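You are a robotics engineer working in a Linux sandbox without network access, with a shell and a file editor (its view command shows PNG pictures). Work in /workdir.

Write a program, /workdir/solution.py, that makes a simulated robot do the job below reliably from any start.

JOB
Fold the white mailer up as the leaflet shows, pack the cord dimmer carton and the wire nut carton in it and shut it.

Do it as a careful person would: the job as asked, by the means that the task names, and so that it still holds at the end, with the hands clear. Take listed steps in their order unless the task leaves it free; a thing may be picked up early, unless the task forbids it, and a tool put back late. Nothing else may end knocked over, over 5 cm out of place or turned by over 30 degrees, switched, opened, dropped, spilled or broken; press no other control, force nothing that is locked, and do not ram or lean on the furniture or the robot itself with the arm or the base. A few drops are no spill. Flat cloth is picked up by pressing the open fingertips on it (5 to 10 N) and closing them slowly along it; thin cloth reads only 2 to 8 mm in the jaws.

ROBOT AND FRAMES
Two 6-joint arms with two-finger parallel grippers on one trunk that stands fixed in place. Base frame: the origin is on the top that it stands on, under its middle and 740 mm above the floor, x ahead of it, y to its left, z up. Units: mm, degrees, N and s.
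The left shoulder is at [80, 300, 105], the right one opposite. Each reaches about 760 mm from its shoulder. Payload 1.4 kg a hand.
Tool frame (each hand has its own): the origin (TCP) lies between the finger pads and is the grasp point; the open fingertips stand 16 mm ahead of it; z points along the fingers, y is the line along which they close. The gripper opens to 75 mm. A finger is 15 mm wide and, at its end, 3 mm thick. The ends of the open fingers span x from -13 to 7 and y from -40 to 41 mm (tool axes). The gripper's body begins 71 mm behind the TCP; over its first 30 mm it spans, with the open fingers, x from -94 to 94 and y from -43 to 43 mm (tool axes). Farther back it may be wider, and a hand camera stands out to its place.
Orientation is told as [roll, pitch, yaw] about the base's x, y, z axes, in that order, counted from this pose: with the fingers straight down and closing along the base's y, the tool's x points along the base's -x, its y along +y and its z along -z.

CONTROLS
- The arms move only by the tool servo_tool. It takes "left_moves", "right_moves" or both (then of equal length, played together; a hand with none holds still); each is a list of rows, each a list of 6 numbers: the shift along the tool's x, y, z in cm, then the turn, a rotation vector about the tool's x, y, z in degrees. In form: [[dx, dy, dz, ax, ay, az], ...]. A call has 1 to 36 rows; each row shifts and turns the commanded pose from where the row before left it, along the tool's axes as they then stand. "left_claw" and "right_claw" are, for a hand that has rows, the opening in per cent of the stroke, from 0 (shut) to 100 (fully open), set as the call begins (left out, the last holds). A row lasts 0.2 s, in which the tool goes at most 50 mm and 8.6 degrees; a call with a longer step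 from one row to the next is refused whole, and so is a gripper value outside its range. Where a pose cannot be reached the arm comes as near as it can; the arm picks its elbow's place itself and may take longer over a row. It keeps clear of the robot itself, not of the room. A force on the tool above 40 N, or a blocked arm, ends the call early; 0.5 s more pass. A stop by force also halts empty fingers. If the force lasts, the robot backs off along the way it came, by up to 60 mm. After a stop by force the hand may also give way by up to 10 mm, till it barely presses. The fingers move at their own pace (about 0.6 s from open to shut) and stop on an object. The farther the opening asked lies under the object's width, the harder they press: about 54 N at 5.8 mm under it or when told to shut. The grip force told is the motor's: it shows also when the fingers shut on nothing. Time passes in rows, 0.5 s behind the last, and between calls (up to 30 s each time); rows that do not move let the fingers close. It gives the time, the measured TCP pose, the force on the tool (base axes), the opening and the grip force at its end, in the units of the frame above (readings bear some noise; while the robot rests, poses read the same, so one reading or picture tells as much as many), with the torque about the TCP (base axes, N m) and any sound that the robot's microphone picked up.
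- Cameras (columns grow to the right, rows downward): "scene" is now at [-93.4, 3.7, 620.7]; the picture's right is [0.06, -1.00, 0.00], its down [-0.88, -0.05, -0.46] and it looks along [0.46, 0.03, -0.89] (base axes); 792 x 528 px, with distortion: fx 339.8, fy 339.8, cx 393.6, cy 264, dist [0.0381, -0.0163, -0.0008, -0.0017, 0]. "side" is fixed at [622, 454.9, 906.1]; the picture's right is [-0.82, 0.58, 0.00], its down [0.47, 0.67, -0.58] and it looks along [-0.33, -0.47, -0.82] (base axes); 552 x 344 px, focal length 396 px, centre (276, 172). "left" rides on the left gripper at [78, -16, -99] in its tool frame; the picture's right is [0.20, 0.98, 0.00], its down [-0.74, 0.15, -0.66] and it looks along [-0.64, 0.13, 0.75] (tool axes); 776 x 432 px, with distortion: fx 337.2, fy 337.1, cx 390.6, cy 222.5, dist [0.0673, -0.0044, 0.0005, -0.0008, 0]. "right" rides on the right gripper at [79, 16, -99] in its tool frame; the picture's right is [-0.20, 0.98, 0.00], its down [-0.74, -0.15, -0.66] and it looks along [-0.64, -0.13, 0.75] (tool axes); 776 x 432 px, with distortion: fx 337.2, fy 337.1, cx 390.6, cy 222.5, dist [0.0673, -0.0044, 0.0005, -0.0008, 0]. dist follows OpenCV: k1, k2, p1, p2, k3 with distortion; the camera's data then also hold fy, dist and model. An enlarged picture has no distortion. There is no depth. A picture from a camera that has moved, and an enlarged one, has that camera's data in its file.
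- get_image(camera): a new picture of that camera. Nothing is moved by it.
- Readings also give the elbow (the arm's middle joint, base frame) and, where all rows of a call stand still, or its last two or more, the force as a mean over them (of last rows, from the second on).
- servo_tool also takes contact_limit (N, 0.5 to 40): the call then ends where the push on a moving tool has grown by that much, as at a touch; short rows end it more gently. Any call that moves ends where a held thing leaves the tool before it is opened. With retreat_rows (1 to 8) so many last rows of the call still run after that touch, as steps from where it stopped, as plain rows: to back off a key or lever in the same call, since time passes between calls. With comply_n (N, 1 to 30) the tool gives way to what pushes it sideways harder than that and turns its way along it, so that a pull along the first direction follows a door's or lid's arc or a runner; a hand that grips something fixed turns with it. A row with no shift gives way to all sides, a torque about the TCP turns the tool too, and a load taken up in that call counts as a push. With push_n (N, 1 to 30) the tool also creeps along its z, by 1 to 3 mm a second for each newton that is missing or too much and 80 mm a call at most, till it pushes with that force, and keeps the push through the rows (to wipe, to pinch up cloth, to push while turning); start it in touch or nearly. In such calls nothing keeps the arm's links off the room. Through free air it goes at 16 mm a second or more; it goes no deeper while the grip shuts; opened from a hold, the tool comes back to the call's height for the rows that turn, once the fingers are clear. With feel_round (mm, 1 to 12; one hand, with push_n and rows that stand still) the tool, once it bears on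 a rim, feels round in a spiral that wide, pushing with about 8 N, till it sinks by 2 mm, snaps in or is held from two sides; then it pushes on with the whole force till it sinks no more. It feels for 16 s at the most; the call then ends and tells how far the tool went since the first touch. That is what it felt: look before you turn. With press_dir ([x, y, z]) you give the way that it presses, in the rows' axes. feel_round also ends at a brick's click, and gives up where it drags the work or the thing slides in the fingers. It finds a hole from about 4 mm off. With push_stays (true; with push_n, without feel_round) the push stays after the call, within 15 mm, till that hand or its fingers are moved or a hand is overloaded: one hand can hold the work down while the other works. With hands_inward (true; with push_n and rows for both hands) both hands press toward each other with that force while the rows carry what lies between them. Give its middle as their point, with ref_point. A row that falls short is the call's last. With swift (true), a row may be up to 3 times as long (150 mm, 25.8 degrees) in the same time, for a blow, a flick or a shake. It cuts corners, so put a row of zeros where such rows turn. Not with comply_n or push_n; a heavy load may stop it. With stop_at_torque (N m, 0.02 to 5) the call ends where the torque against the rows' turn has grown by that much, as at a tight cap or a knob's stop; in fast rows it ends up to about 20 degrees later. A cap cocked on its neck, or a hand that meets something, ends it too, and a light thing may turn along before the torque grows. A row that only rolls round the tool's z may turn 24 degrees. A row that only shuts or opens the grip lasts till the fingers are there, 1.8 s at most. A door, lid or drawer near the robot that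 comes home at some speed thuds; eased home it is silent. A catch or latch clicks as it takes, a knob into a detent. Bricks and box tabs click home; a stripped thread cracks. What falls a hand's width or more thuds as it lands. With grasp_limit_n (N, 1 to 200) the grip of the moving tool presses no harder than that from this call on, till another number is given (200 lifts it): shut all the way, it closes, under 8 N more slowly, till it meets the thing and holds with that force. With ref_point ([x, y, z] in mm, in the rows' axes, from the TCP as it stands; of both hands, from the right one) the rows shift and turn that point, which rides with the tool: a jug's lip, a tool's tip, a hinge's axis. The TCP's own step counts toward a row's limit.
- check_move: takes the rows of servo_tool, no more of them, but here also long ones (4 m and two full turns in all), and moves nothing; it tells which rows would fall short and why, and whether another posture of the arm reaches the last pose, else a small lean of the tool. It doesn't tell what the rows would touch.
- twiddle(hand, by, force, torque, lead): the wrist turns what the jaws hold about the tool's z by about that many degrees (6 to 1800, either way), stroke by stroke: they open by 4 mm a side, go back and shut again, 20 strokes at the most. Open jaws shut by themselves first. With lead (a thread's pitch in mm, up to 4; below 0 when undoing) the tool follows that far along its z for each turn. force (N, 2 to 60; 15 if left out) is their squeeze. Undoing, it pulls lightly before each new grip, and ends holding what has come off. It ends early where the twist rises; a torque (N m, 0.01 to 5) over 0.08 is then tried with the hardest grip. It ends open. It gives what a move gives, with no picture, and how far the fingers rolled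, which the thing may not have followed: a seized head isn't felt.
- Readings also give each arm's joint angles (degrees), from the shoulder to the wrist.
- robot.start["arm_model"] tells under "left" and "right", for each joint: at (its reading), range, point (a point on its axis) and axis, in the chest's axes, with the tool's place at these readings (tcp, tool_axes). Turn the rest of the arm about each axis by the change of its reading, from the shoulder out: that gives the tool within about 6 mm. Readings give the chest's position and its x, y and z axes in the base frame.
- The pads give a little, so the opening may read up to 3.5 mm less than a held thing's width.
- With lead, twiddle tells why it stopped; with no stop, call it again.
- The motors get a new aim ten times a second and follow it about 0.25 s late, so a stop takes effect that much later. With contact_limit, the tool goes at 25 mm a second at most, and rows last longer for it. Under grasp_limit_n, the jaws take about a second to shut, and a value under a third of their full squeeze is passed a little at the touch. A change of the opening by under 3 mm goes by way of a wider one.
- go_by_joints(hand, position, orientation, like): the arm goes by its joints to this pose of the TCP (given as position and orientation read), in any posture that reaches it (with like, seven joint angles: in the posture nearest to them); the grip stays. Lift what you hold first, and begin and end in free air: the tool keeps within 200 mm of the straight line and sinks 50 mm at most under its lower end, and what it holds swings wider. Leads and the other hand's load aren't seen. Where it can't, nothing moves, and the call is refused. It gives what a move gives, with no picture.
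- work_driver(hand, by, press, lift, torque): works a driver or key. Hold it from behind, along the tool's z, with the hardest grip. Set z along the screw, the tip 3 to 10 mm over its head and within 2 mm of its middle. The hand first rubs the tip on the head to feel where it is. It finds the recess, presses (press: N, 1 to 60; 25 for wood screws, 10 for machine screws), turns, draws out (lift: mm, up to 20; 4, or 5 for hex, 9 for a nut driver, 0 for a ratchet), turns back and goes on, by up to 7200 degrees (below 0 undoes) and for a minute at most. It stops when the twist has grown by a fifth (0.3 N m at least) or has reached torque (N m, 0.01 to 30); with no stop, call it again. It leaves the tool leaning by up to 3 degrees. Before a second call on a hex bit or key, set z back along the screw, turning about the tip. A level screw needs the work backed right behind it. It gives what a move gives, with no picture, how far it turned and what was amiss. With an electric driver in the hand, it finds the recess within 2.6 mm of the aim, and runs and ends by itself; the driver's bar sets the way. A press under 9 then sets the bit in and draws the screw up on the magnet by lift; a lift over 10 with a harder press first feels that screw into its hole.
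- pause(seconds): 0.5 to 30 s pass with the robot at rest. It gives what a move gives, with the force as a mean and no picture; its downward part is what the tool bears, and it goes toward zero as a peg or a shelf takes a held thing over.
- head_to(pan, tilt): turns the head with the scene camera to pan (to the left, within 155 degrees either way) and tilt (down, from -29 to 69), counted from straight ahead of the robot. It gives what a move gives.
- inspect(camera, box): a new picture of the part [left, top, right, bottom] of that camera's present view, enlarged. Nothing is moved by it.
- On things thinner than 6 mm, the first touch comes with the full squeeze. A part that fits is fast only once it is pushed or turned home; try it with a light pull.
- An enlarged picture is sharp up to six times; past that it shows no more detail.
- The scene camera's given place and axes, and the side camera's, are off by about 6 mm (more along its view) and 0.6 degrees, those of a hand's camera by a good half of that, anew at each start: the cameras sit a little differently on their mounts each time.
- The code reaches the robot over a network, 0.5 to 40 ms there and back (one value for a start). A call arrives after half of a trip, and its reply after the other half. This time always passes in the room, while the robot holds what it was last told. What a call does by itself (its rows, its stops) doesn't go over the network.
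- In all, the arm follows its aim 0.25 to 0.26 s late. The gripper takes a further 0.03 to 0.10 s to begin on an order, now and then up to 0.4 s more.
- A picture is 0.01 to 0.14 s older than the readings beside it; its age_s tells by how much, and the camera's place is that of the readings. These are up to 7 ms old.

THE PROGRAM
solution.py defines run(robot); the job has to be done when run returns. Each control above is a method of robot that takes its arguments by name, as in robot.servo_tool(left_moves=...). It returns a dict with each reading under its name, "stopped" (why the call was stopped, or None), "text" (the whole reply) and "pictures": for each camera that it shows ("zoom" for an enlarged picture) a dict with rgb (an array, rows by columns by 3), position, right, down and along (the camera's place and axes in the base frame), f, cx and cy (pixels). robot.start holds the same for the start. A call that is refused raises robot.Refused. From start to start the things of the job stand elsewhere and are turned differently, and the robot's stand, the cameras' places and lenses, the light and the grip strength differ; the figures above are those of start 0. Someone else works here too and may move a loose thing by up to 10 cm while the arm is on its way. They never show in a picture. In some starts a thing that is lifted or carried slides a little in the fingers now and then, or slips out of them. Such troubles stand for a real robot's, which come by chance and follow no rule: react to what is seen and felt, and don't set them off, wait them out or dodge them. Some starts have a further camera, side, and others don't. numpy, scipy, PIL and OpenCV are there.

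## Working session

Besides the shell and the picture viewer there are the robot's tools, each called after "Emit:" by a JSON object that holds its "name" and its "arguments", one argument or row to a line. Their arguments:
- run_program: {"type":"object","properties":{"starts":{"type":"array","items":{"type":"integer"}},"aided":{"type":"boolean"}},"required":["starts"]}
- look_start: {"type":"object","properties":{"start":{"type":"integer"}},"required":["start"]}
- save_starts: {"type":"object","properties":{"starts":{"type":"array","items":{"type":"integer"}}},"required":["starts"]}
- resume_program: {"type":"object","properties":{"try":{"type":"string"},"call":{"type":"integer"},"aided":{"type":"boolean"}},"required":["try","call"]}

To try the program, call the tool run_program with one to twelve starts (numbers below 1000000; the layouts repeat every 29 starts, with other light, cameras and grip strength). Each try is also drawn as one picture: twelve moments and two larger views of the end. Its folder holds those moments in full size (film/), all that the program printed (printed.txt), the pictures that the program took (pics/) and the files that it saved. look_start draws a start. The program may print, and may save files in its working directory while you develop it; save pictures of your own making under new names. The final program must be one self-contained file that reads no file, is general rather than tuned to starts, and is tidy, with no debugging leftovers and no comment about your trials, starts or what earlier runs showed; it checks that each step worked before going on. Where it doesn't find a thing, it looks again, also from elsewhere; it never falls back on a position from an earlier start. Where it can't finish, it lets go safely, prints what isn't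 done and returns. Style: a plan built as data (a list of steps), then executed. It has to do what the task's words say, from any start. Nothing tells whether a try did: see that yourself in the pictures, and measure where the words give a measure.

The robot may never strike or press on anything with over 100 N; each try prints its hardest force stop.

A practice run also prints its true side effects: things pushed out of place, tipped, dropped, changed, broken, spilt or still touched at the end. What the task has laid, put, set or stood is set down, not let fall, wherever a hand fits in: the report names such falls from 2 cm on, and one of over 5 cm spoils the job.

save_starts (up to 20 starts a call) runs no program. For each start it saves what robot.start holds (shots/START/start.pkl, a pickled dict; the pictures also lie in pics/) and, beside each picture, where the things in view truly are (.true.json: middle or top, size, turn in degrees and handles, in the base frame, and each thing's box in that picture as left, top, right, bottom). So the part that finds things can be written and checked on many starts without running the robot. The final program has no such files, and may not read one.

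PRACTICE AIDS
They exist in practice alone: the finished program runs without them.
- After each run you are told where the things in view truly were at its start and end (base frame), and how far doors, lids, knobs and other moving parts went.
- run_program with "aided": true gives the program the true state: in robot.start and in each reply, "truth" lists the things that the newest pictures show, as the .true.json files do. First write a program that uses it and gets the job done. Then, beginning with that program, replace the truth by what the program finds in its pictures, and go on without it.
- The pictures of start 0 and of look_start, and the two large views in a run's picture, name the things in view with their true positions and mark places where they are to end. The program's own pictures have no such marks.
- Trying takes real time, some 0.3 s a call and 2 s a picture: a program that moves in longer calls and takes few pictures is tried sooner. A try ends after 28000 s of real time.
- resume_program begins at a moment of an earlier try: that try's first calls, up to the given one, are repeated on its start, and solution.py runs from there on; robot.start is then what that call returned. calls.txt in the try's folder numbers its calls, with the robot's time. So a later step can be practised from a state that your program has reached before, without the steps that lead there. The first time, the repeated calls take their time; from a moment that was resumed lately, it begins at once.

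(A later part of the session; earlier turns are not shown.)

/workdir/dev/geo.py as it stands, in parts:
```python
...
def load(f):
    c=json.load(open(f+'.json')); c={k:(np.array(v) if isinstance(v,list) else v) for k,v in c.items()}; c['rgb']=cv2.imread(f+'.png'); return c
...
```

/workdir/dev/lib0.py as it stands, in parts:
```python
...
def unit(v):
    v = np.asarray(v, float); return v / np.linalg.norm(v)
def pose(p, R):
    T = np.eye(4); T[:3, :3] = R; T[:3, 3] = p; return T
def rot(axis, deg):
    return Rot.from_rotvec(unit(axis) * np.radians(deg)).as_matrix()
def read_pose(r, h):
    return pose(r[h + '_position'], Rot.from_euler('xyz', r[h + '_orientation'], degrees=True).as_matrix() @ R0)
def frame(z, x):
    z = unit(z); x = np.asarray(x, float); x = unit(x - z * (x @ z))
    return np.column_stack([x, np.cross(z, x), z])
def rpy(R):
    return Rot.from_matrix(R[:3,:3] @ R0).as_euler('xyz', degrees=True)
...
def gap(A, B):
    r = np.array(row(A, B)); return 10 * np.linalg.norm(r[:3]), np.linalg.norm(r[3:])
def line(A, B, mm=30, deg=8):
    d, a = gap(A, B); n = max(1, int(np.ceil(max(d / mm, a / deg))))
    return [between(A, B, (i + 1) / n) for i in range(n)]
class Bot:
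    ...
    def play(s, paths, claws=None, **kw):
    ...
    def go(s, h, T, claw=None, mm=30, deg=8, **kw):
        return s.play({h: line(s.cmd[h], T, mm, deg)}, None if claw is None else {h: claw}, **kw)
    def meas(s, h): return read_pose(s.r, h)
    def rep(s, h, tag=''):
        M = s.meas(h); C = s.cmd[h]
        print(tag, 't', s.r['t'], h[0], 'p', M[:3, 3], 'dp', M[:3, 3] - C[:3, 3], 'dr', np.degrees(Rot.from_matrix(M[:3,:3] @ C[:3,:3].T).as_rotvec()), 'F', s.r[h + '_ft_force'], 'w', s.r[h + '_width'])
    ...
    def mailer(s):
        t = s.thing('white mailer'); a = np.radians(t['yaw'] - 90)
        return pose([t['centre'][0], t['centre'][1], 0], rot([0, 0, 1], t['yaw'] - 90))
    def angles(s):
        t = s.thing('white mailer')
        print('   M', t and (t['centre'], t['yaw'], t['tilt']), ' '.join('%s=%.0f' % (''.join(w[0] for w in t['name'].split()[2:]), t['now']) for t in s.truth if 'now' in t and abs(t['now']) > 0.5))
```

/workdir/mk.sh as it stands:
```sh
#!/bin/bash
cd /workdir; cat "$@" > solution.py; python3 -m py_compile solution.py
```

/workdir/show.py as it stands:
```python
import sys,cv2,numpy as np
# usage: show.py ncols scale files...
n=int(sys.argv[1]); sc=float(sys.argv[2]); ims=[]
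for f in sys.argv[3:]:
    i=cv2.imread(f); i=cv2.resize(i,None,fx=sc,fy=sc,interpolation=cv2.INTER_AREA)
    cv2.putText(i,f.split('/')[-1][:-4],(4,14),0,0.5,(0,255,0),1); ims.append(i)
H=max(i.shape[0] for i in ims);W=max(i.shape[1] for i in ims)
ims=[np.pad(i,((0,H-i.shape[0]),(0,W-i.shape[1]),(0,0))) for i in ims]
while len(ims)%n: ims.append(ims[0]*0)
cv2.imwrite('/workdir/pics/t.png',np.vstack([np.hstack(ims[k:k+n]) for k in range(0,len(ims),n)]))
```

View /workdir/pics/t.png

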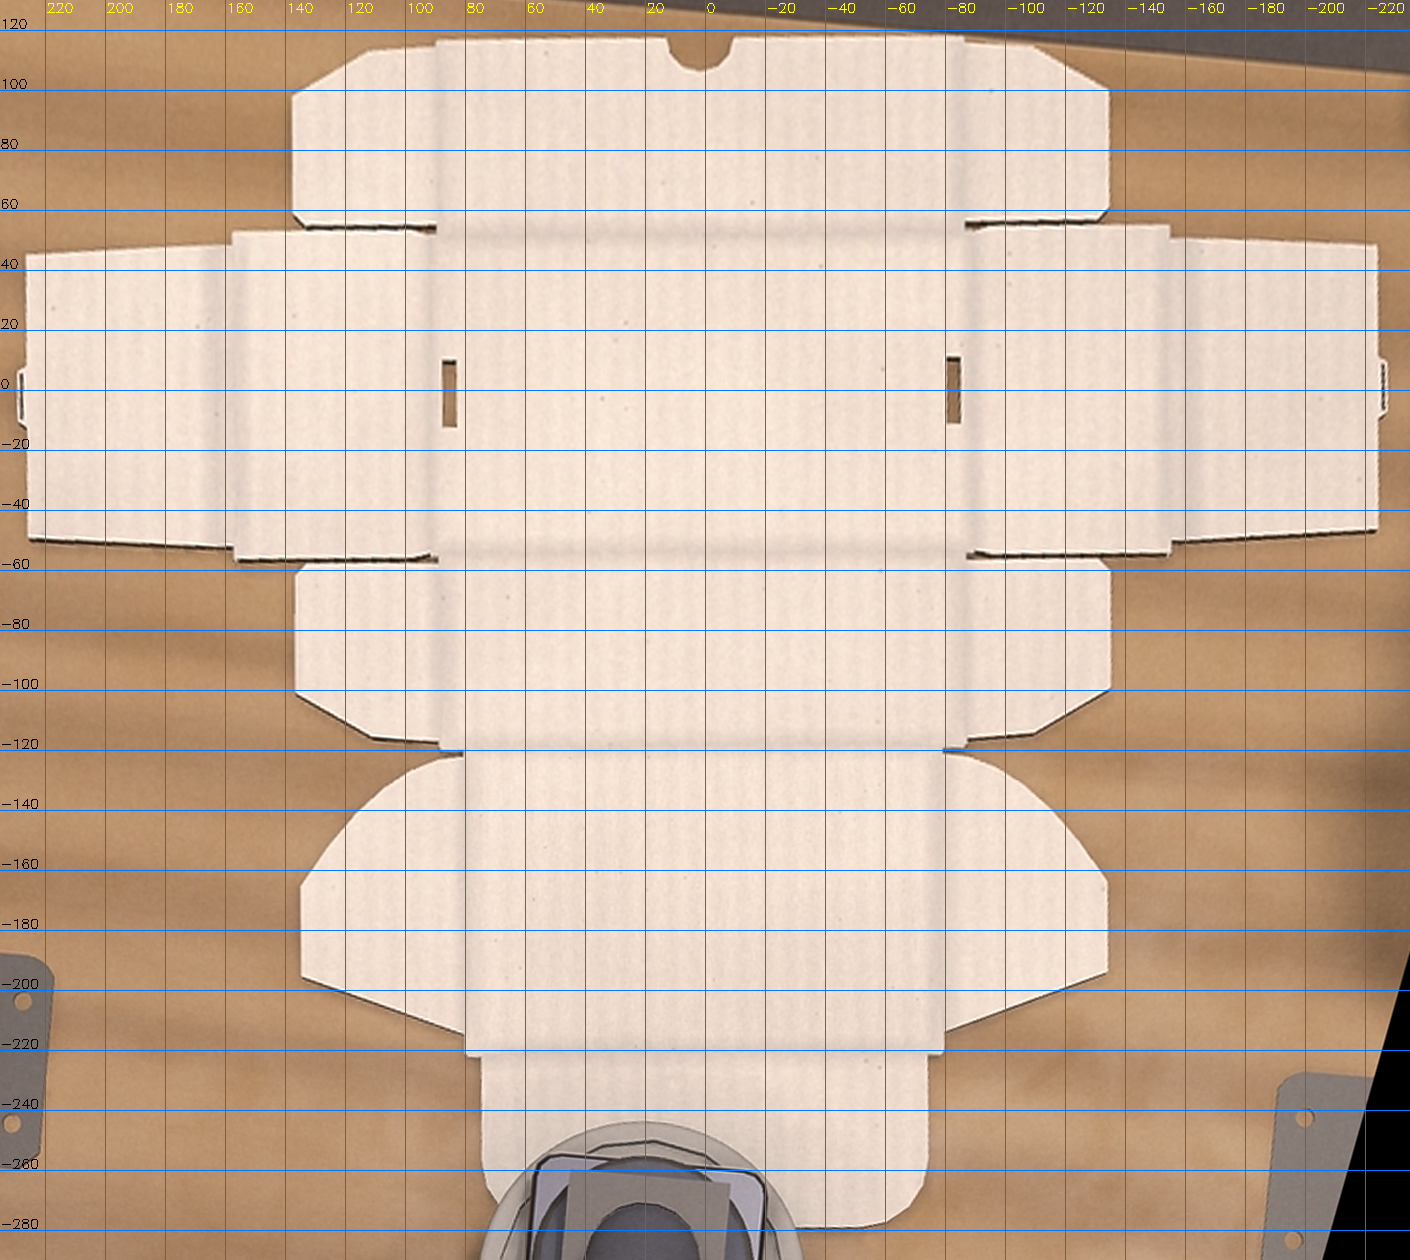

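```bash
cd /workdir
cat > dev/e2.py <<'EOF'
def run(robot):
    b = Bot(robot)
    robot.head_to(pan=0, tilt=45)
    cam = robot.get_image(camera='scene')['pictures']['scene']
    p = np.array([300., -40, 230])
    v = unit(cam['position'] - p)
    z = unit(np.array([0,-1.,0]) - v * (v @ [0,-1,0]))
    out = []
    for i,(x,claw) in enumerate(((v,100), (v,0), (np.cross(v, z),0))):
        T = pose(p, frame(z, x))
        if i == 0:
            print(robot.go_by_joints(hand='left', position=list(p), orientation=list(rpy(T)))['text'][:300]); b.cmd['left'] = T
        b.go('left', T, claw=claw); b.go('left', T); b.rep('left'); print(b.r['left_joint angles'])
        z_ = robot.inspect(camera='scene', box=[230,160,470,320])['pictures']['zoom']
        out.append((b.meas('left'), z_))
    pickle.dump(out, open('g.pkl','wb'))
EOF
./mk.sh dev/lib0.py dev/e2.py
```

```text
(no output)
```

Emit:
{"name": "run_program", "arguments": {
  "starts": [1]
}}

```text
start 1: the program crashed; ended at 1 s after 3 calls; force stops 0; side effects: none; picture: runs/007_start1/film.png
truly, at the start (base frame, mm): white mailer middle [296.0, 7.0, 2.0], turned 95.0 degrees; cord dimmer carton middle [250.0, 429.0, 9.0], turned 46.0 degrees; white mailer inside top [292.0, 7.0, 3.0], turned 95.0 degrees; wire nut carton middle [250.0, -322.0, 9.0], turned -56.0 degrees; white mailer left inner wall middle [314.0, -181.0, 2.0], turned to -0.0 degrees (shut 90.0, open 0.0); white mailer left wall top middle [311.0, -147.0, 2.0], turned to -0.0 degrees (shut 90.0, open 0.0); yellow t-shirt middle [50.0, 578.0, 35.0], its own corners (two of the hem, then the upper outer ends) [[77.0, 536.0, 1.0], [40.0, 576.0, 1.0], [77.0, 691.0, 1.0], [86.0, 608.0, 1.0]], the middle of its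 top edge [71.0, 610.0, 58.0], 16% lying open; white mailer left front ear middle [388.0, -92.0, 2.0], turned to -0.0 degrees (shut 90.0, open 0.0); white mailer left outer wall middle [308.0, -112.0, 2.0], turned to -0.0 degrees (shut 90.0, open 0.0); white mailer left back ear middle [225.0, -108.0, 2.0], turned to 0.0 degrees (shut 90.0, open 0.0); white mailer right inner wall middle [278.0, 195.0, 2.0], turned to -0.0 degrees (shut 90.0, open 0.0); white mailer front wall middle [378.0, 15.0, 2.0], turned to 0.0 degrees (shut 90.0, open 0.0); white mailer left lid wing middle [142.0, -108.0, 2.0], turned to 0.0 degrees (shut 90.0, open 0.0); white mailer right wall top middle [281.0, 161.0, 2.0], turned to -0.0 degrees (shut 90.0, open 0.0); white mailer back wall middle [213.0, -1.0, 2.0], turned to -0.0 degrees (shut 90.0, open 0.0); white mailer right outer wall middle [285.0, 127.0, 2.0], turned to -0.0 degrees (shut 90.0, open 0.0)
truly, at the end (base frame, mm): white mailer middle [296.0, 7.0, 2.0], turned 95.0 degrees; cord dimmer carton middle [250.0, 429.0, 9.0], turned 46.0 degrees; white mailer inside top [292.0, 7.0, 3.0], turned 95.0 degrees; wire nut carton middle [250.0, -322.0, 9.0], turned -56.0 degrees; white mailer left inner wall middle [314.0, -181.0, 2.0], turned to -0.0 degrees (shut 90.0, open 0.0); white mailer left wall top middle [311.0, -147.0, 2.0], turned to -0.0 degrees (shut 90.0, open 0.0); yellow t-shirt middle [50.0, 578.0, 35.0], its own corners (two of the hem, then the upper outer ends) [[77.0, 536.0, 1.0], [40.0, 576.0, 1.0], [77.0, 691.0, 1.0], [86.0, 608.0, 1.0]], the middle of its top edge [71.0, 610.0, 58.0], 16% lying open; white mailer left front ear middle [388.0, -92.0, 2.0], turned to -0.0 degrees (shut 90.0, open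 0.0); white mailer left outer wall middle [308.0, -112.0, 2.0], turned to -0.0 degrees (shut 90.0, open 0.0); white mailer left back ear middle [225.0, -108.0, 2.0], turned to 0.0 degrees (shut 90.0, open 0.0); white mailer right inner wall middle [278.0, 195.0, 2.0], turned to -0.0 degrees (shut 90.0, open 0.0); white mailer front wall middle [378.0, 15.0, 2.0], turned to 0.0 degrees (shut 90.0, open 0.0); white mailer left lid wing middle [142.0, -108.0, 2.0], turned to 0.0 degrees (shut 90.0, open 0.0); white mailer right wall top middle [281.0, 161.0, 2.0], turned to -0.0 degrees (shut 90.0, open 0.0); white mailer back wall middle [213.0, -1.0, 2.0], turned to -0.0 degrees (shut 90.0, open 0.0); white mailer right outer wall middle [285.0, 127.0, 2.0], turned to -0.0 degrees (shut 90.0, open 0.0)
truly, parts that move: white mailer left inner wall turns from 90 (shut) to 0 (open) degrees: -0 at the start, -0 to -0 on the way, -0 at the end; white mailer left wall top turns from 90 (shut) to 0 (open) degrees: -0 at the start, -0 to -0 on the way, -0 at the end; white mailer left front ear turns from 90 (shut) to 0 (open) degrees: -0 at the start, -0 to -0 on the way, -0 at the end; white mailer left outer wall turns from 90 (shut) to 0 (open) degrees: -0 at the start, -0 to -0 on the way, -0 at the end; white mailer left back ear turns from 90 (shut) to 0 (open) degrees: 0 at the start, 0 to 0 on the way, 0 at the end; white mailer right inner wall turns from 90 (shut) to 0 (open) degrees: -0 at the start, -0 to -0 on the way, -0 at the end; white mailer front wall turns from 90 (shut) to 0 (open) degrees: 0 at the start, 0 to 0 on the way, 0 at the end; white mailer left lid wing turns from 90 (shut) to 0 (open) degrees: 0 at the start, 0 to 0 on the way, 0 at the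 end
Traceback (most recent call last):
  File "solution.py", line 73, in run
    print(robot.go_by_joints(hand='left', position=list(p), orientation=list(rpy(T)))['text'][:300]); b.cmd['left'] = T
          ~~~~~~~~~~~~~~~~~~^^^^^^^^^^^^^^^^^^^^^^^^^^^^^^^^^^^^^^^^^^^^^^^^^^^^^^^^^
Refused: it found no way there; nothing moved
```

```bash
cd /workdir; cat > dev/kin.py <<'EOF'
SIDE = {'left': 1, 'right': -1}
LOW = np.array([-148, -88, 2, -88, 2, -118.]); HIGH = np.array([173, 118, 175, 88, 178, 118.])
UPPER, FORE, FORE_BEND, WRIST, HAND_Z, HAND_X = 264.0, 252.25, 13.76, 74.0, 166.3, 44.0
def joints_for(h, T):
    s = SIDE[h]; R = T[:3, :3]
    W = T[:3, 3] - HAND_Z * R[:, 2] - HAND_X * R[:, 0] - [60, 300 * s, 105]
    a1 = np.arctan2(W[1], W[0]); e = np.array([np.cos(a1), np.sin(a1), 0]); n = np.array([-e[1], e[0], 0])
    zr, zz, zn = R[:, 2] @ e, R[2, 2], R[:, 2] @ n
    phi = np.arctan2(zr, zz) % (2 * np.pi)
    if phi > 1.75 * np.pi: phi -= 2 * np.pi
    r = W @ e - 20 - WRIST * np.sin(phi); z = W[2] - WRIST * np.cos(phi)
    c = (r * r + z * z - UPPER ** 2 - FORE ** 2) / (2 * UPPER * FORE)
    bend = np.arccos(np.clip(c, -1, 1))
    q2 = np.arctan2(r, z) - np.arctan2(FORE * np.sin(bend), UPPER + FORE * np.cos(bend))
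    q3 = bend + np.radians(FORE_BEND)
    a = np.cos(phi) * e * -1 + np.sin(phi) * np.array([0, 0, 1.])
    q6 = np.arctan2(R[:, 1] @ a, -R[:, 0] @ a)
    q = np.degrees([-s * a1, q2, q3, phi - q2 - q3, np.pi / 2 + s * np.arcsin(zn), s * q6])
    if abs(c) > 1: q[2] = -100
    return q
def margin(h, T):
    q = joints_for(h, T); return min((q - LOW).min(), (HIGH - q).min())
def chain(h, q):
    s = SIDE[h]; X, Y, Z = np.eye(3)
    A = pose([60, 300 * s, 105], rot(Z, -s * q[0]))
    B = A @ pose([20, 0, 0], rot(Y, q[1]))
    C = B @ pose([0, 0, UPPER], rot(Y, q[2] - FORE_BEND))
    D = C @ pose([0, 0, FORE], rot(Y, q[3] + FORE_BEND))
    E = D @ pose([0, 0, WRIST], rot(X, -s * (q[4] - 90)))
    F = E @ pose([0, 0, 0], rot(Z, -s * q[5]))
    return [A, B, C, D, E, F, F @ pose([HAND_X, 0, HAND_Z], np.eye(3))]
def read_joints(r, h):
    return np.delete(np.array(r[h + '_joint angles'], float), 2)
EOF
cat > dev/tk.py <<'EOF'
exec(open('/workdir/dev/lib0.py').read()); exec(open('/workdir/dev/kin.py').read())
for s in (0,1,4,7,13,22):
    r=pickle.load(open(f'/workdir/shots/{s}/start.pkl','rb'))
    for h in SIDE:
        q=np.delete(r['arm_model'][h]['at'],2); T=read_pose(r,h); F=chain(h,q)[-1]
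        print(h,q,joints_for(h,T)-q,F[:3,3]-T[:3,3],gap(F,T)[1].round(2))
rng=np.random.default_rng(0)
for h in SIDE:
    q=np.array([30,20,80,50,120,40.]); print(joints_for(h,chain(h,q)[-1]))
    m=r['arm_model'][h]; T=pose(np.array(m['tcp'])+[0,0,105],np.array(m['tool_axes']).T); qq=np.insert(q,2,0)
    for j in range(6,-1,-1):
        if j==2: continue
        Rr=rot(m['axis'][j],qq[j]-m['at'][j]); p=np.array(m['point'][j])+[0,0,105]
        T=pose(p-Rr@p,Rr)@T
    print(gap(T,chain(h,q)[-1]))
cam=np.array([-80,0,640.])
for p in ([300,-40,230],[400,-40,200],[350,0,150]):
  p=np.array(p,float); v=unit(cam-p); z=unit(np.array([0,-1.,0])-v*(v@[0,-1,0]))
  print([joints_for('left',pose(p,frame(z,x))) for x in (v,np.cross(v,z),-np.cross(v,z))])
EOF
python3 dev/tk.py
```

```text
left [ 0.2 25.1 70.9 84.  89.8  0.3] [ 0.   0.  -0.   0.   0.  -0.7] [-0.1  0.  -0.1] 0.05
right [ 0.2 24.9 72.8 82.1 90.   0.6] [-0.  -0.1  0.1 -0.  -0.  -1.1] [ 0.2  0.1 -0.1] 0.02
left [-39.    5.5  97.6  76.9  90.4 -39. ] [-0.  -0.   0.  -0.1  0.  77.9] [-0.1 -0.1 -0. ] 0.07
right [ 0.3 24.9 72.9 82.  89.9  0.4] [ 0.   0.  -0.   0.   0.  -0.8] [-0.  -0.1 -0.1] 0.05
left [-59.    1.2 100.7  77.8  90.5 -58.9] [  0.   -0.    0.1  -0.    0.  117.7] [-0.   0.1  0.2] 0.03
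right [ 0.2 24.9 72.9 82.  89.7  0.4] [-0.  -0.   0.  -0.  -0.  -0.8] [ 0.1  0.2 -0.1] 0.06
left [-76.    1.3 106.4  72.2  90.1 -75.9] [ -0.    0.   -0.    0.   -0.1 151.7] [ 0.  -0.  -0.1] 0.06
right [ 0.2 24.9 72.8 82.  89.8  0.3] [ 0.   0.  -0.   0.  -0.  -0.6] [ 0.  -0.1 -0.1] 0.06
left [ 0.3 24.8 73.4 81.6 89.8  0.4] [ 0.  -0.   0.   0.   0.  -0.8] [ 0.1  0.1 -0.1] 0.02
right [-52.    5.   98.7  76.2  90.2 -51.7] [  0.   -0.1   0.1  -0.   -0.  103.5] [-0.1 -0.2  0. ] 0.06
left [ 0.3 24.9 73.3 81.6 89.8  0.4] [-0.  -0.   0.  -0.  -0.  -0.8] [ 0.1 -0.   0.1] 0.02
right [-46.6   4.   99.2  76.9  90.5 -46.5] [ 0.   0.  -0.1  0.   0.  93.1] [-0.2  0.1 -0.2] 0.02
[ 30.  20.  80.  50. 120. -40.]
(np.float64(0.07048444584732733), np.float64(0.009258704557804216))
[ 30.  20.  80.  50. 120. -40.]
(np.float64(0.10461673674154277), np.float64(0.005271065478983612))
[array([  32.5,   13.2,  136.4,  -65.6,   29.9, -142.3]), array([ 38.9,   2.4, 148.2, -65.7,  36.2, 128.8]), array([ 31.8,   3.8, 129.7, -49.7,  29.2, -52.5])]
[array([  24.9,   32.4,  114.5,  -63.1,   22.5, -138.2]), array([ 28.7,  23.7, 130. , -69. ,  26.2, 132.7]), array([ 24.8,  23.5, 111.1, -50.9,  22.3, -48.3])]
[array([  22.7,   28.8,  135.3,  -74.2,   22.7, -138.7]), array([ 27.5,  20.8, 149.1, -80. ,  27.5, 131.3]), array([ 22.5,  17. , 131.7, -58.8,  22.5, -48.7])]
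```

```bash
cd /workdir; sed -i 's/np.arcsin(zn), s \* q6/np.arcsin(zn), -s * q6/' dev/kin.py; python3 dev/tk.py | tail -7
cat > dev/e2.py <<'EOF'
def run(robot):
    b = Bot(robot)
    robot.head_to(pan=0, tilt=45)
    cam = robot.get_image(camera='scene')['pictures']['scene']
    p = np.array([300., -60, 230])
    v = unit(cam['position'] - p)
    z = unit(np.array([0,-1.,0]) - v * (v @ [0,-1,0]))
    out = []
    for i,(x,claw) in enumerate(((-np.cross(v, z),100), (-v,100), (-v,0))):
        T = pose(p, frame(z, x))
        q0, q1 = read_joints(b.r,'left'), joints_for('left', T); print(q1)
        b.play({'left':[chain('left', q0+(q1-q0)*s)[-1] for s in np.linspace(0,1,25)[1:]]+[T]}, {'left':claw})
        b.rep('left'); print(b.r['left_joint angles'])
        z_ = robot.inspect(camera='scene', box=[220,140,490,320])['pictures']['zoom']
        out.append((b.meas('left'), z_))
    pickle.dump(out, open('g.pkl','wb'))
EOF
./mk.sh dev/lib0.py dev/kin.py dev/e2.py
```

```text
[ 30.  20.  80.  50. 120.  40.]
(np.float64(0.07048444584732733), np.float64(0.009258704557804216))
[ 30.  20.  80.  50. 120.  40.]
(np.float64(0.10461673674154277), np.float64(0.005271065478983612))
[array([ 32.5,  13.2, 136.4, -65.6,  29.9, 142.3]), array([  38.9,    2.4,  148.2,  -65.7,   36.2, -128.8]), array([ 31.8,   3.8, 129.7, -49.7,  29.2,  52.5])]
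[array([ 24.9,  32.4, 114.5, -63.1,  22.5, 138.2]), array([  28.7,   23.7,  130. ,  -69. ,   26.2, -132.7]), array([ 24.8,  23.5, 111.1, -50.9,  22.3,  48.3])]
[array([ 22.7,  28.8, 135.3, -74.2,  22.7, 138.7]), array([  27.5,   20.8,  149.1,  -80. ,   27.5, -131.3]), array([ 22.5,  17. , 131.7, -58.8,  22.5,  48.7])]
```

Emit:
{"name": "run_program", "arguments": {
  "starts": [1],
  "aided": true
}}

```text
start 1: the program ran to its end; ended at 18 s after 8 calls; force stops 0; side effects: none; picture: runs/008_start1/film.png
truly, at the start (base frame, mm): white mailer middle [296.0, 7.0, 2.0], turned 95.0 degrees; cord dimmer carton middle [250.0, 429.0, 9.0], turned 46.0 degrees; white mailer inside top [292.0, 7.0, 3.0], turned 95.0 degrees; wire nut carton middle [250.0, -322.0, 9.0], turned -56.0 degrees; white mailer left inner wall middle [314.0, -181.0, 2.0], turned to -0.0 degrees (shut 90.0, open 0.0); white mailer left wall top middle [311.0, -147.0, 2.0], turned to -0.0 degrees (shut 90.0, open 0.0); yellow t-shirt middle [50.0, 578.0, 35.0], its own corners (two of the hem, then the upper outer ends) [[77.0, 536.0, 1.0], [40.0, 576.0, 1.0], [77.0, 691.0, 1.0], [86.0, 608.0, 1.0]], the middle of its top edge [71.0, 610.0, 58.0], 16% lying open; white mailer left front ear middle [388.0, -92.0, 2.0], turned to -0.0 degrees (shut 90.0, open 0.0); white mailer left outer wall middle [308.0, -112.0, 2.0], turned to -0.0 degrees (shut 90.0, open 0.0); white mailer left back ear middle [225.0, -108.0, 2.0], turned to 0.0 degrees (shut 90.0, open 0.0); white mailer right inner wall middle [278.0, 195.0, 2.0], turned to -0.0 degrees (shut 90.0, open 0.0); white mailer front wall middle [378.0, 15.0, 2.0], turned to 0.0 degrees (shut 90.0, open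 0.0); white mailer left lid wing middle [142.0, -108.0, 2.0], turned to 0.0 degrees (shut 90.0, open 0.0); white mailer right wall top middle [281.0, 161.0, 2.0], turned to -0.0 degrees (shut 90.0, open 0.0); white mailer back wall middle [213.0, -1.0, 2.0], turned to -0.0 degrees (shut 90.0, open 0.0); white mailer right outer wall middle [285.0, 127.0, 2.0], turned to -0.0 degrees (shut 90.0, open 0.0)
truly, at the end (base frame, mm): white mailer middle [296.0, 7.0, 2.0], turned 95.0 degrees; cord dimmer carton middle [250.0, 429.0, 9.0], turned 46.0 degrees; white mailer inside top [292.0, 7.0, 3.0], turned 95.0 degrees; wire nut carton middle [250.0, -322.0, 9.0], turned -56.0 degrees; white mailer left inner wall middle [314.0, -181.0, 2.0], turned to -0.0 degrees (shut 90.0, open 0.0); white mailer left wall top middle [311.0, -147.0, 2.0], turned to -0.0 degrees (shut 90.0, open 0.0); white mailer left outer wall middle [308.0, -112.0, 2.0], turned to -0.0 degrees (shut 90.0, open 0.0); white mailer left front ear middle [388.0, -92.0, 2.0], turned to -0.0 degrees (shut 90.0, open 0.0); white mailer left back ear middle [225.0, -108.0, 2.0], turned to 0.0 degrees (shut 90.0, open 0.0); white mailer front wall middle [378.0, 15.0, 2.0], turned to 0.0 degrees (shut 90.0, open 0.0); white mailer back wall middle [213.0, -1.0, 2.0], turned to -0.0 degrees (shut 90.0, open 0.0); white mailer left lid wing middle [142.0, -108.0, 2.0], turned to 0.0 degrees (shut 90.0, open 0.0); white mailer lid middle [132.0, -8.0, 2.0], turned to -0.0 degrees (shut 90.0, open 0.0); white mailer right outer wall middle [285.0, 127.0, 2.0], turned to -0.0 degrees (shut 90.0, open 0.0); white mailer right front ear middle [367.0, 122.0, 2.0], turned to -0.0 degrees (shut 90.0, open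 0.0); white mailer right back ear middle [205.0, 107.0, 2.0], turned to 0.0 degrees (shut 90.0, open 0.0)
truly, parts that move: white mailer left inner wall turns from 90 (shut) to 0 (open) degrees: -0 at the start, -0 to -0 on the way, -0 at the end; white mailer left wall top turns from 90 (shut) to 0 (open) degrees: -0 at the start, -0 to -0 on the way, -0 at the end; white mailer left front ear turns from 90 (shut) to 0 (open) degrees: -0 at the start, -0 to -0 on the way, -0 at the end; white mailer left outer wall turns from 90 (shut) to 0 (open) degrees: -0 at the start, -0 to -0 on the way, -0 at the end; white mailer left back ear turns from 90 (shut) to 0 (open) degrees: 0 at the start, 0 to 0 on the way, 0 at the end; white mailer right inner wall turns from 90 (shut) to 0 (open) degrees: -0 at the start, -0 to -0 on the way, -0 at the end; white mailer front wall turns from 90 (shut) to 0 (open) degrees: 0 at the start, 0 to 0 on the way, 0 at the end; white mailer left lid wing turns from 90 (shut) to 0 (open) degrees: 0 at the start, 0 to 0 on the way, 0 at the end
[ 34.4   7.9 127.3 -54.2  30.6  55.4]
 t 6.8 l p [301.6 -59.6 231.9] dp [1.6 0.4 1.9] dr [0.1 0.  0.1] F [-0.1, -0.4, -0.1] w 74.9
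[34.2, 7.8, 0.0, 126.8, -53.3, 30.4, 55.3]
[ 40.5  -3.8 138.3 -52.1  36.6 -36.2]
 t 12.4 l p [300.7 -59.9 229.9] dp [ 0.7  0.1 -0.1] dr [ 0.   0.2 -0.1] F [0.1, -0.3, -0.1] w 74.9
[40.3, -3.6, 0.0, 138.1, -52.1, 36.4, -35.9]
[ 40.5  -3.8 138.3 -52.1  36.6 -36.2]
 t 17.9 l p [300.9 -59.6 230.4] dp [0.9 0.4 0.4] dr [ 0.   0.2 -0.1] F [0.0, -1.1, -0.6] w 0.0
[40.2, -3.8, 0.0, 138.1, -52.0, 36.3, -35.9]
```

```bash
cd /workdir; cat > dev/tg.py <<'EOF'
exec(open('/workdir/dev/lib0.py').read())
out=pickle.load(open('runs/008_start1/g.pkl','rb')); ims=[]
k=2.5
for i,(T,c) in enumerate(out):
    zs,a=np.mgrid[-300:40:1/k,-110:110:1/k]
    P=np.stack([a,0*a,zs,0*a+1],-1) if i==0 else np.stack([-(zs<0).astype(float)*np.clip(-zs,0,70)*44/70,a,zs,0*a+1],-1)
    P=P@T.T; d=P[...,:3]-c['position']; z=d@c['along']
    u=(c['f']*(d@c['right'])/z+c['cx']).astype('f4'); v=(c['f']*(d@c['down'])/z+c['cy']).astype('f4')
    im=cv2.remap(c['rgb'][...,::-1],u,v,cv2.INTER_CUBIC); im=(255*(im/255.)**0.6).astype('u1')
    for g in range(-300,40,20):
        y=int((g+300)*k); cv2.line(im,(0,y),(im.shape[1],y),(255,120,0),1); cv2.putText(im,str(g),(0,y-2),0,0.4,(0,255,255),1)
    for g in range(-100,110,20):
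        x=int((g+110)*k); cv2.line(im,(x,0),(x,im.shape[0]),(255,120,0),1); cv2.putText(im,str(g),(x+1,12),0,0.4,(0,255,255),1)
    ims.append(im)
cv2.imwrite('pics/t.png',np.hstack(ims))
EOF
python3 dev/tg.py
```

```text
(no output)
```

View /workdir/pics/t.png

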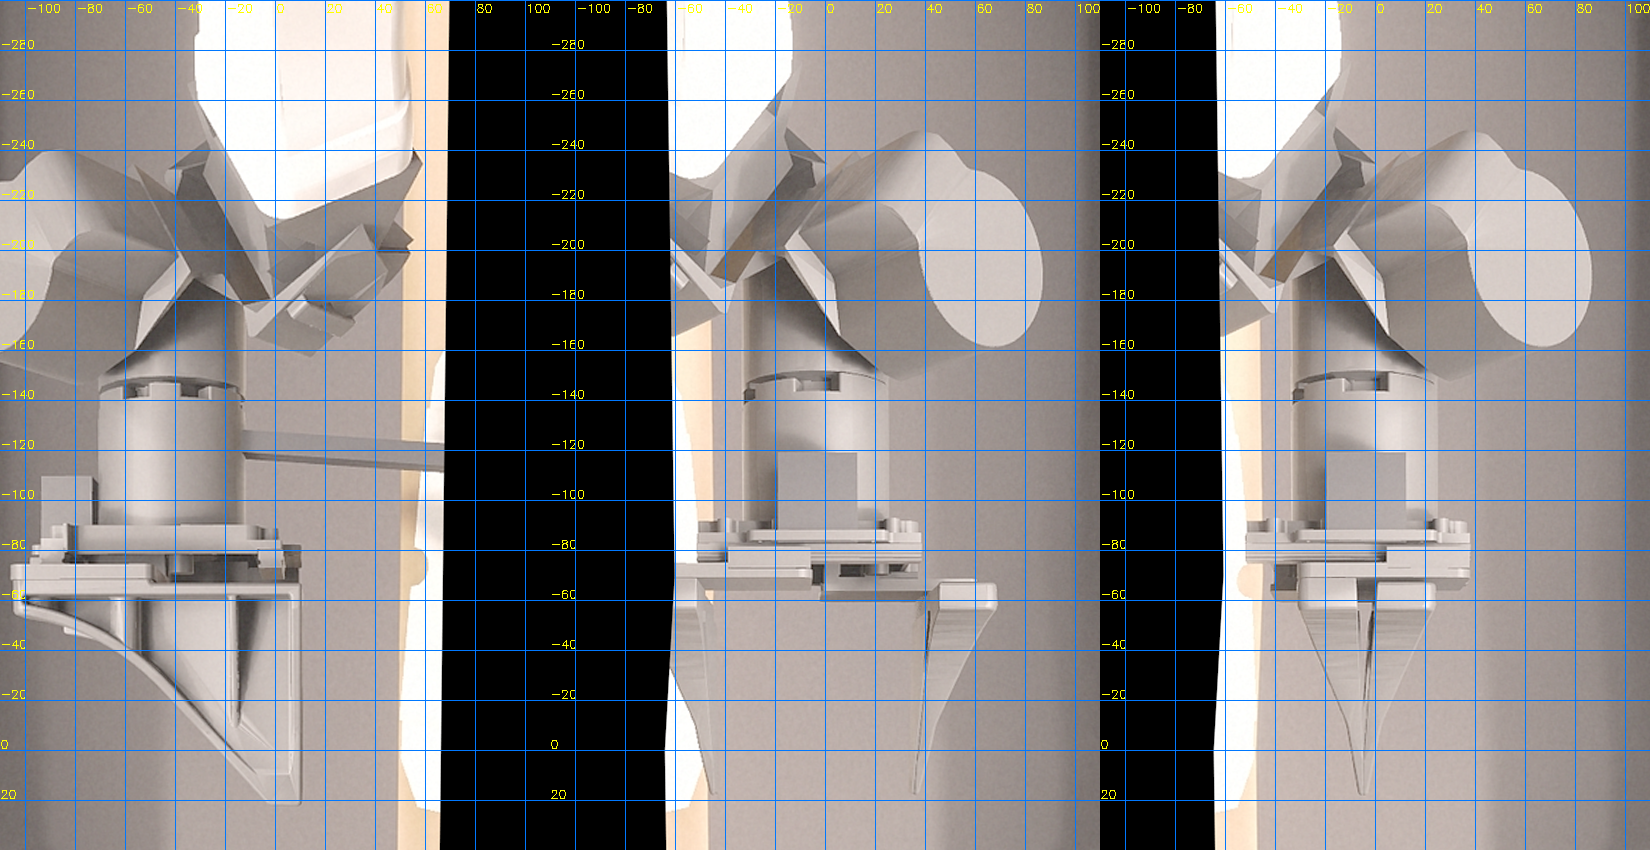

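```bash
cd /workdir
cat > dev/e3.py <<'EOF'
X_, Y_, Z_ = np.eye(3)
TIP = np.array([1., 0, 16])
def hand(M, p, xdir, lean=(0, 0), tip=TIP):
    """tip at p (mailer frame), body leaning by lean (deg toward X, toward Y)"""
    up = unit([np.tan(np.radians(lean[0])), np.tan(np.radians(lean[1])), 1])
    R = frame(-up, xdir)
    return M @ pose(np.asarray(p, float) - R @ tip, R)
def tip_of(b, h, M, tip=TIP):
    return (np.linalg.inv(M) @ b.meas(h) @ np.r_[tip, 1])[:3]
def up(T, dz):
    T = T.copy(); T[2, 3] += dz; return T
def touch(b, h, T, M):
    b.go(h, up(T, 9)); b.go(h, up(T, 9))
    for k in range(10):
        C = up(b.cmd[h], -2); b.go(h, C)
        d = b.meas(h)[2, 3] - C[2, 3]
        if k == 0: d0 = d
        print('  touch', C[2,3]-T[2,3], d, b.r[h + '_ft_force'])
        if d - d0 > 1.5: break
    return b.meas(h)[2, 3] - T[2, 3]
def run(robot):
    b = Bot(robot); M = b.mailer()
    robot.head_to(pan=0, tilt=60)
    H = hand(M, [0, -105, 3], -Y_, (0, -20))
    L = hand(M, [124, 50, 0], Y_, (20, 15))
    print(joints_for('right', H), joints_for('left', L))
    b.play({'right': line(b.cmd['right'], up(H, 60)), 'left': line(b.cmd['left'], up(L, 60))}, {'left': 0, 'right': 0})
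    dz = touch(b, 'right', H, M); b.go('right', up(H, dz - 7)); b.rep('right')
    dz = touch(b, 'left', L, M); print('dz', dz)
    robot.get_image(camera='left')
    def st(tag):
        print(tag, 'tip', tip_of(b, 'left', M), 'F', b.r['left_ft_force']); b.angles()
    P = lambda x, z, l=20: hand(M, [x, 50, z + dz], Y_, (l, 15))
    b.go('left', P(105, -1), mm=5); st('push')
    robot.get_image(camera='left')
    def arc(a, r=55): return P(51.5 + r * np.cos(np.radians(a)), 1.5 + r * np.sin(np.radians(a)))
    for a in (3, 6, 10, 20, 30, 45):
        b.go('left', arc(a), mm=5); st(a)
    robot.get_image(camera='left')
    last = 45
    for a in (45, 90, 120, 150):
        b.play({'left': [arc(k, 50) for k in np.linspace(last, a, 8)]}); st('fold %d' % a)
        robot.get_image(camera='side')
        b.play({'left': [arc(k, 52) for k in np.linspace(a, max(8, a - 70), 8)]}); st('rel')
        b.r = robot.pause(seconds=3); b.truth = b.r['truth']; st('later')
        last = max(8, a - 70)
EOF
./mk.sh dev/lib0.py dev/kin.py dev/e3.py
```

```text
(no output)
```

Emit:
{"name": "run_program", "arguments": {
  "starts": [0],
  "aided": true
}}

```text
start 0: the program ran to its end; ended at 52 s after 42 calls; force stops 0; side effects: pm box left side is still touched; picture: runs/009_start0/film.png
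truly, at the start (base frame, mm): white mailer middle [172.0, 8.0, 2.0], turned 101.0 degrees; cord dimmer carton middle [195.0, 359.0, 9.0], turned -64.0 degrees; white mailer inside top [168.0, 7.0, 3.0], turned 101.0 degrees; wire nut carton middle [300.0, -334.0, 9.0], turned -130.0 degrees; white mailer left inner wall middle [209.0, -177.0, 2.0], turned to -0.0 degrees (shut 90.0, open 0.0); white mailer right front ear middle [232.0, 129.0, 2.0], turned to -0.0 degrees (shut 90.0, open 0.0); white mailer left wall top middle [202.0, -144.0, 2.0], turned to -0.0 degrees (shut 90.0, open 0.0); white mailer left front ear middle [273.0, -82.0, 2.0], turned to -0.0 degrees (shut 90.0, open 0.0); white mailer left outer wall middle [195.0, -110.0, 2.0], turned to -0.0 degrees (shut 90.0, open 0.0); white mailer right inner wall middle [136.0, 193.0, 2.0], turned to -0.0 degrees (shut 90.0, open 0.0); white mailer right wall top middle [142.0, 160.0, 2.0], turned to -0.0 degrees (shut 90.0, open 0.0); white mailer right outer wall middle [149.0, 126.0, 2.0], turned to -0.0 degrees (shut 90.0, open 0.0); white mailer front wall middle [253.0, 24.0, 2.0], turned to 0.0 degrees (shut 90.0, open 0.0); white mailer left back ear middle [113.0, -113.0, 2.0], turned to 0.0 degrees (shut 90.0, open 0.0); white mailer right back ear middle [71.0, 98.0, 2.0], turned to 0.0 degrees (shut 90.0, open 0.0); white mailer left lid wing middle [30.0, -122.0, 2.0], turned to 0.0 degrees (shut 90.0, open 0.0)
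truly, at the end (base frame, mm): white mailer middle [172.0, 8.0, 2.0], turned 101.0 degrees; cord dimmer carton middle [195.0, 359.0, 9.0], turned -64.0 degrees; white mailer inside top [168.0, 8.0, 3.0], turned 101.0 degrees; wire nut carton middle [300.0, -334.0, 9.0], turned -130.0 degrees; white mailer left outer wall middle [195.0, -109.0, 2.0], turned to -0.0 degrees (shut 90.0, open 0.0); white mailer left wall top middle [202.0, -144.0, 2.0], turned to 0.4 degrees (shut 90.0, open 0.0); white mailer left inner wall middle [209.0, -177.0, 2.0], turned to -0.0 degrees (shut 90.0, open 0.0); white mailer left back ear middle [113.0, -113.0, 2.0], turned to 0.0 degrees (shut 90.0, open 0.0); white mailer left front ear middle [273.0, -81.0, 2.0], turned to 0.0 degrees (shut 90.0, open 0.0); white mailer front wall middle [253.0, 24.0, 2.0], turned to 0.0 degrees (shut 90.0, open 0.0); white mailer right front ear middle [231.0, 130.0, 2.0], turned to -0.0 degrees (shut 90.0, open 0.0); white mailer right outer wall middle [149.0, 126.0, 2.0], turned to -0.0 degrees (shut 90.0, open 0.0); white mailer right wall top middle [142.0, 160.0, 2.0], turned to -0.0 degrees (shut 90.0, open 0.0); white mailer back wall middle [91.0, -8.0, 2.0], turned to 0.0 degrees (shut 90.0, open 0.0); white mailer left lid wing middle [30.0, -122.0, 2.0], turned to 0.0 degrees (shut 90.0, open 0.0); white mailer right inner wall middle [135.0, 194.0, 2.0], turned to 0.0 degrees (shut 90.0, open 0.0)
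truly, parts that move: white mailer left inner wall turns from 90 (shut) to 0 (open) degrees: -0 at the start, -0 to -0 on the way, -0 at the end; white mailer right front ear turns from 90 (shut) to 0 (open) degrees: -0 at the start, -0 to -0 on the way, -0 at the end; white mailer left wall top turns from 90 (shut) to 0 (open) degrees: -0 at the start, -0 to 0.4 on the way, 0.4 at the end; white mailer left front ear turns from 90 (shut) to 0 (open) degrees: -0 at the start, -0 to -0 on the way, 0 at the end; white mailer left outer wall turns from 90 (shut) to 0 (open) degrees: -0 at the start, -0 to -0 on the way, -0 at the end; white mailer right inner wall turns from 90 (shut) to 0 (open) degrees: -0 at the start, -0 to -0 on the way, 0 at the end; white mailer right wall top turns from 90 (shut) to 0 (open) degrees: -0 at the start, -0 to -0 on the way, -0 at the end; white mailer right outer wall turns from 90 (shut) to 0 (open) degrees: -0 at the start, -0 to -0 on the way, -0 at the end
[ 53.7  -8.2 136.5  37.8  75.5 -45.5] [ 35.7  23.3 103.   56.7  65.9 -41.5]
  touch 7.0 -0.17710207590020843 [-0.3, -0.3, 0.7]
  touch 5.0 0.12289792409979228 [0.3, -0.3, 0.7]
  touch 3.0 0.8228979240997916 [-1.4, -2.5, 7.0]
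  touch 1.0 2.522897924099791 [-0.3, 0.8, 11.5]
 t 9.4 r p [ 191.5 -100.6   19.4] dp [-1.4 -1.1  4.5] dr [-0.2 -0.  -0.1] F [-1.3, -4.0, 23.5] w 0.0
  touch 6.999999999999998 1.3905453457611792 [-0.7, -0.2, -0.1]
  touch 4.999999999999998 1.0905453457611785 [0.2, 0.3, -0.4]
  touch 2.9999999999999982 0.9905453457611806 [0.1, 0.7, 1.2]
  touch 0.9999999999999982 1.9905453457611806 [0.5, -0.2, 3.2]
  touch -1.0000000000000018 3.4905453457611806 [1.6, -0.6, 8.7]
dz 2.490545345761179
push tip [121.3  50.6   1.7] F [7.1, 3.4, 14.0]
   M ([172.0, 8.0, 2.0], 101.0, 0) 
3 tip [113.3  50.8   5.2] F [-0.4, 0.8, 0.9]
   M ([172.0, 8.0, 2.0], 101.0, 0) 
6 tip [108.4  52.3   8.3] F [-0.5, 0.3, -0.4]
   M ([172.0, 8.0, 2.0], 101.0, 0) 
10 tip [106.8  51.7  12.4] F [0.3, -1.0, 0.1]
   M ([172.0, 8.0, 2.0], 101.0, 0) 
20 tip [104.4  51.7  21.3] F [-0.5, 0.5, -0.1]
   M ([172.0, 8.0, 2.0], 101.0, 0) 
30 tip [100.5  51.2  29.9] F [1.0, 0.7, -1.5]
   M ([172.0, 8.0, 2.0], 101.0, 0) 
45 tip [92.9 51.7 41.3] F [0.4, 0.1, -0.1]
   M ([172.0, 8.0, 2.0], 101.0, 0) 
fold 45 tip [88.5 51.7 38.5] F [0.1, -0.4, -0.2]
   M ([172.0, 8.0, 2.0], 101.0, 0) 
rel tip [103.3  50.5  12.3] F [0.1, 0.1, -0.4]
   M ([172.0, 8.0, 2.0], 101.0, 0) 
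later tip [103.2  50.6  12.3] F [-0.4, -0.4, 0.5]
   M ([172.0, 8.0, 2.0], 101.0, 0) 
fold 90 tip [52.7 51.3 52.7] F [1.5, -0.4, -0.3]
   M ([172.0, 8.0, 2.0], 101.0, 0) 
rel tip [99.9 51.6 21.6] F [-1.0, 0.7, -0.1]
   M ([172.0, 8.0, 2.0], 101.0, 0) 
later tip [99.9 51.7 21.5] F [0.2, 0.1, -0.5]
   M ([172.0, 8.0, 2.0], 101.0, 0) 
fold 120 tip [27.2 51.9 46.8] F [0.6, -0.4, -0.3]
   M ([172.0, 8.0, 2.0], 101.0, 0) 
rel tip [85.5 51.3 43.7] F [-1.6, 1.1, -0.1]
   M ([172.0, 8.0, 2.0], 101.0, 0) 
later tip [85.5 51.2 43.8] F [-1.3, 1.8, 0.0]
   M ([172.0, 8.0, 2.0], 101.0, 0) 
fold 150 tip [ 8.  50.1 30.3] F [1.2, -0.6, -0.4]
   M ([172.0, 8.0, 2.0], 101.0, 0) 
rel tip [60.7 51.8 55.5] F [-0.5, 0.3, -0.4]
   M ([172.0, 8.0, 2.0], 101.0, 0) 
later tip [60.9 51.6 55.6] F [-0.5, 0.5, 1.0]
   M ([172.0, 8.0, 2.0], 101.0, 0)
```

```bash
cd /workdir; ls runs/009_start0/pics/*.png | tr '\n' ' '; python3 show.py 2 0.9 $(ls runs/009_start0/pics/*_left.png | grep -v 000_ | head -2)
```

```text
runs/009_start0/pics/000_left.png runs/009_start0/pics/000_right.png runs/009_start0/pics/000_scene.png runs/009_start0/pics/000_side.png runs/009_start0/pics/019_left.png runs/009_start0/pics/022_left.png runs/009_start0/pics/030_left.png runs/009_start0/pics/032_side.png runs/009_start0/pics/037_side.png runs/009_start0/pics/042_side.png runs/009_start0/pics/047_side.png 
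```

View /workdir/pics/t.png

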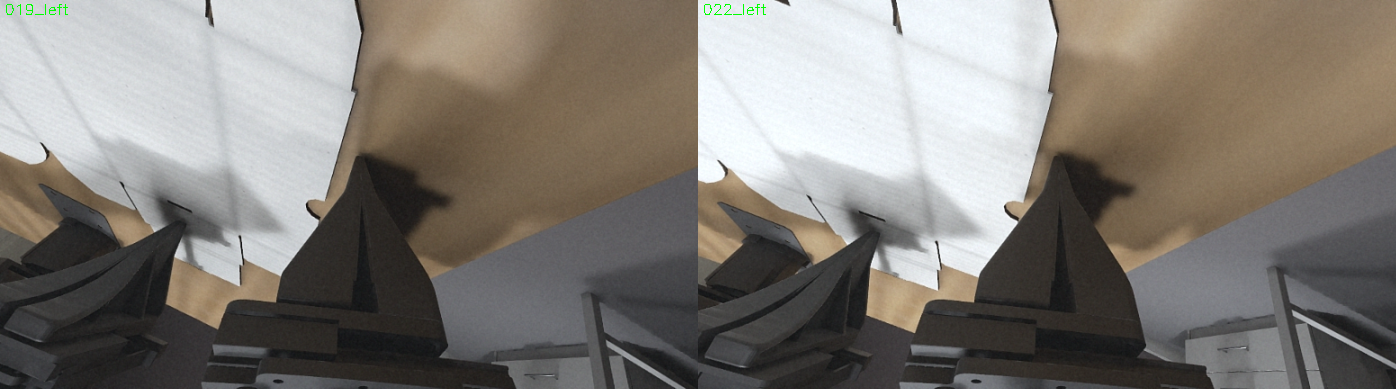

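```bash
cd /workdir; python3 - <<'EOF'
s=open('dev/e3.py').read()
open('dev/hl.py','w').write(s[:s.index('def run(')].replace("        print('  touch', C[2,3]-T[2,3], d, b.r[h + '_ft_force'])\n",""))
EOF
cat > dev/e4.py <<'EOF'
def run(robot):
    b = Bot(robot); M = b.mailer()
    robot.head_to(pan=0, tilt=60)
    H = hand(M, [0, -115, 3], -Y_, (0, -20))
    tip = np.array([3, 37.5, 16])
    L = hand(M, [122, 50, 0], Y_, (15, 5), tip)
    print(L[:3,1], joints_for('right', H), joints_for('left', L))
    b.play({'right': line(b.cmd['right'], up(H, 60)), 'left': line(b.cmd['left'], up(L, 60))}, {'left': 100, 'right': 0})
    dz = touch(b, 'right', H, M); b.go('right', up(H, dz - 4)); b.rep('right')
    dz = touch(b, 'left', L, M); print('dz', dz)
    def st(tag):
        print(tag, 'tip', tip_of(b, 'left', M, tip) - [0,0,dz], 'F', b.r['left_ft_force'], end=''); b.angles()
    P = lambda x, z, l=15: hand(M, [x, 50, z + dz], Y_, (l, 5), tip)
    z = 1.5
    for x in (122, 119, 116, 113, 110, 107, 104):
        b.go('left', P(x, z)); st('push %d %.1f' % (x, z))
        z += 0.7 * (1.2 - (tip_of(b, 'left', M, tip)[2] - dz))
    robot.get_image(camera='left')
    def arc(a, r=53): return P(51.5 + r * np.cos(np.radians(a)), 1.5 + r * np.sin(np.radians(a)))
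    for a in (3, 6, 10, 20, 30, 45):
        b.go('left', arc(a), mm=5); st(a)
    robot.get_image(camera='left')
    last = 45
    for a in (45, 90, 120):
        b.play({'left': [arc(k, 50) for k in np.linspace(last, a, 8)]}); st('fold %d' % a)
        b.play({'left': [arc(k, 52) for k in np.linspace(a, max(8, a - 60), 8)]}); st('rel')
        b.r = robot.pause(seconds=3); b.truth = b.r['truth']; st('later')
        last = max(8, a - 60)
EOF
./mk.sh dev/lib0.py dev/kin.py dev/hl.py dev/e4.py
```

```text
(no output)
```

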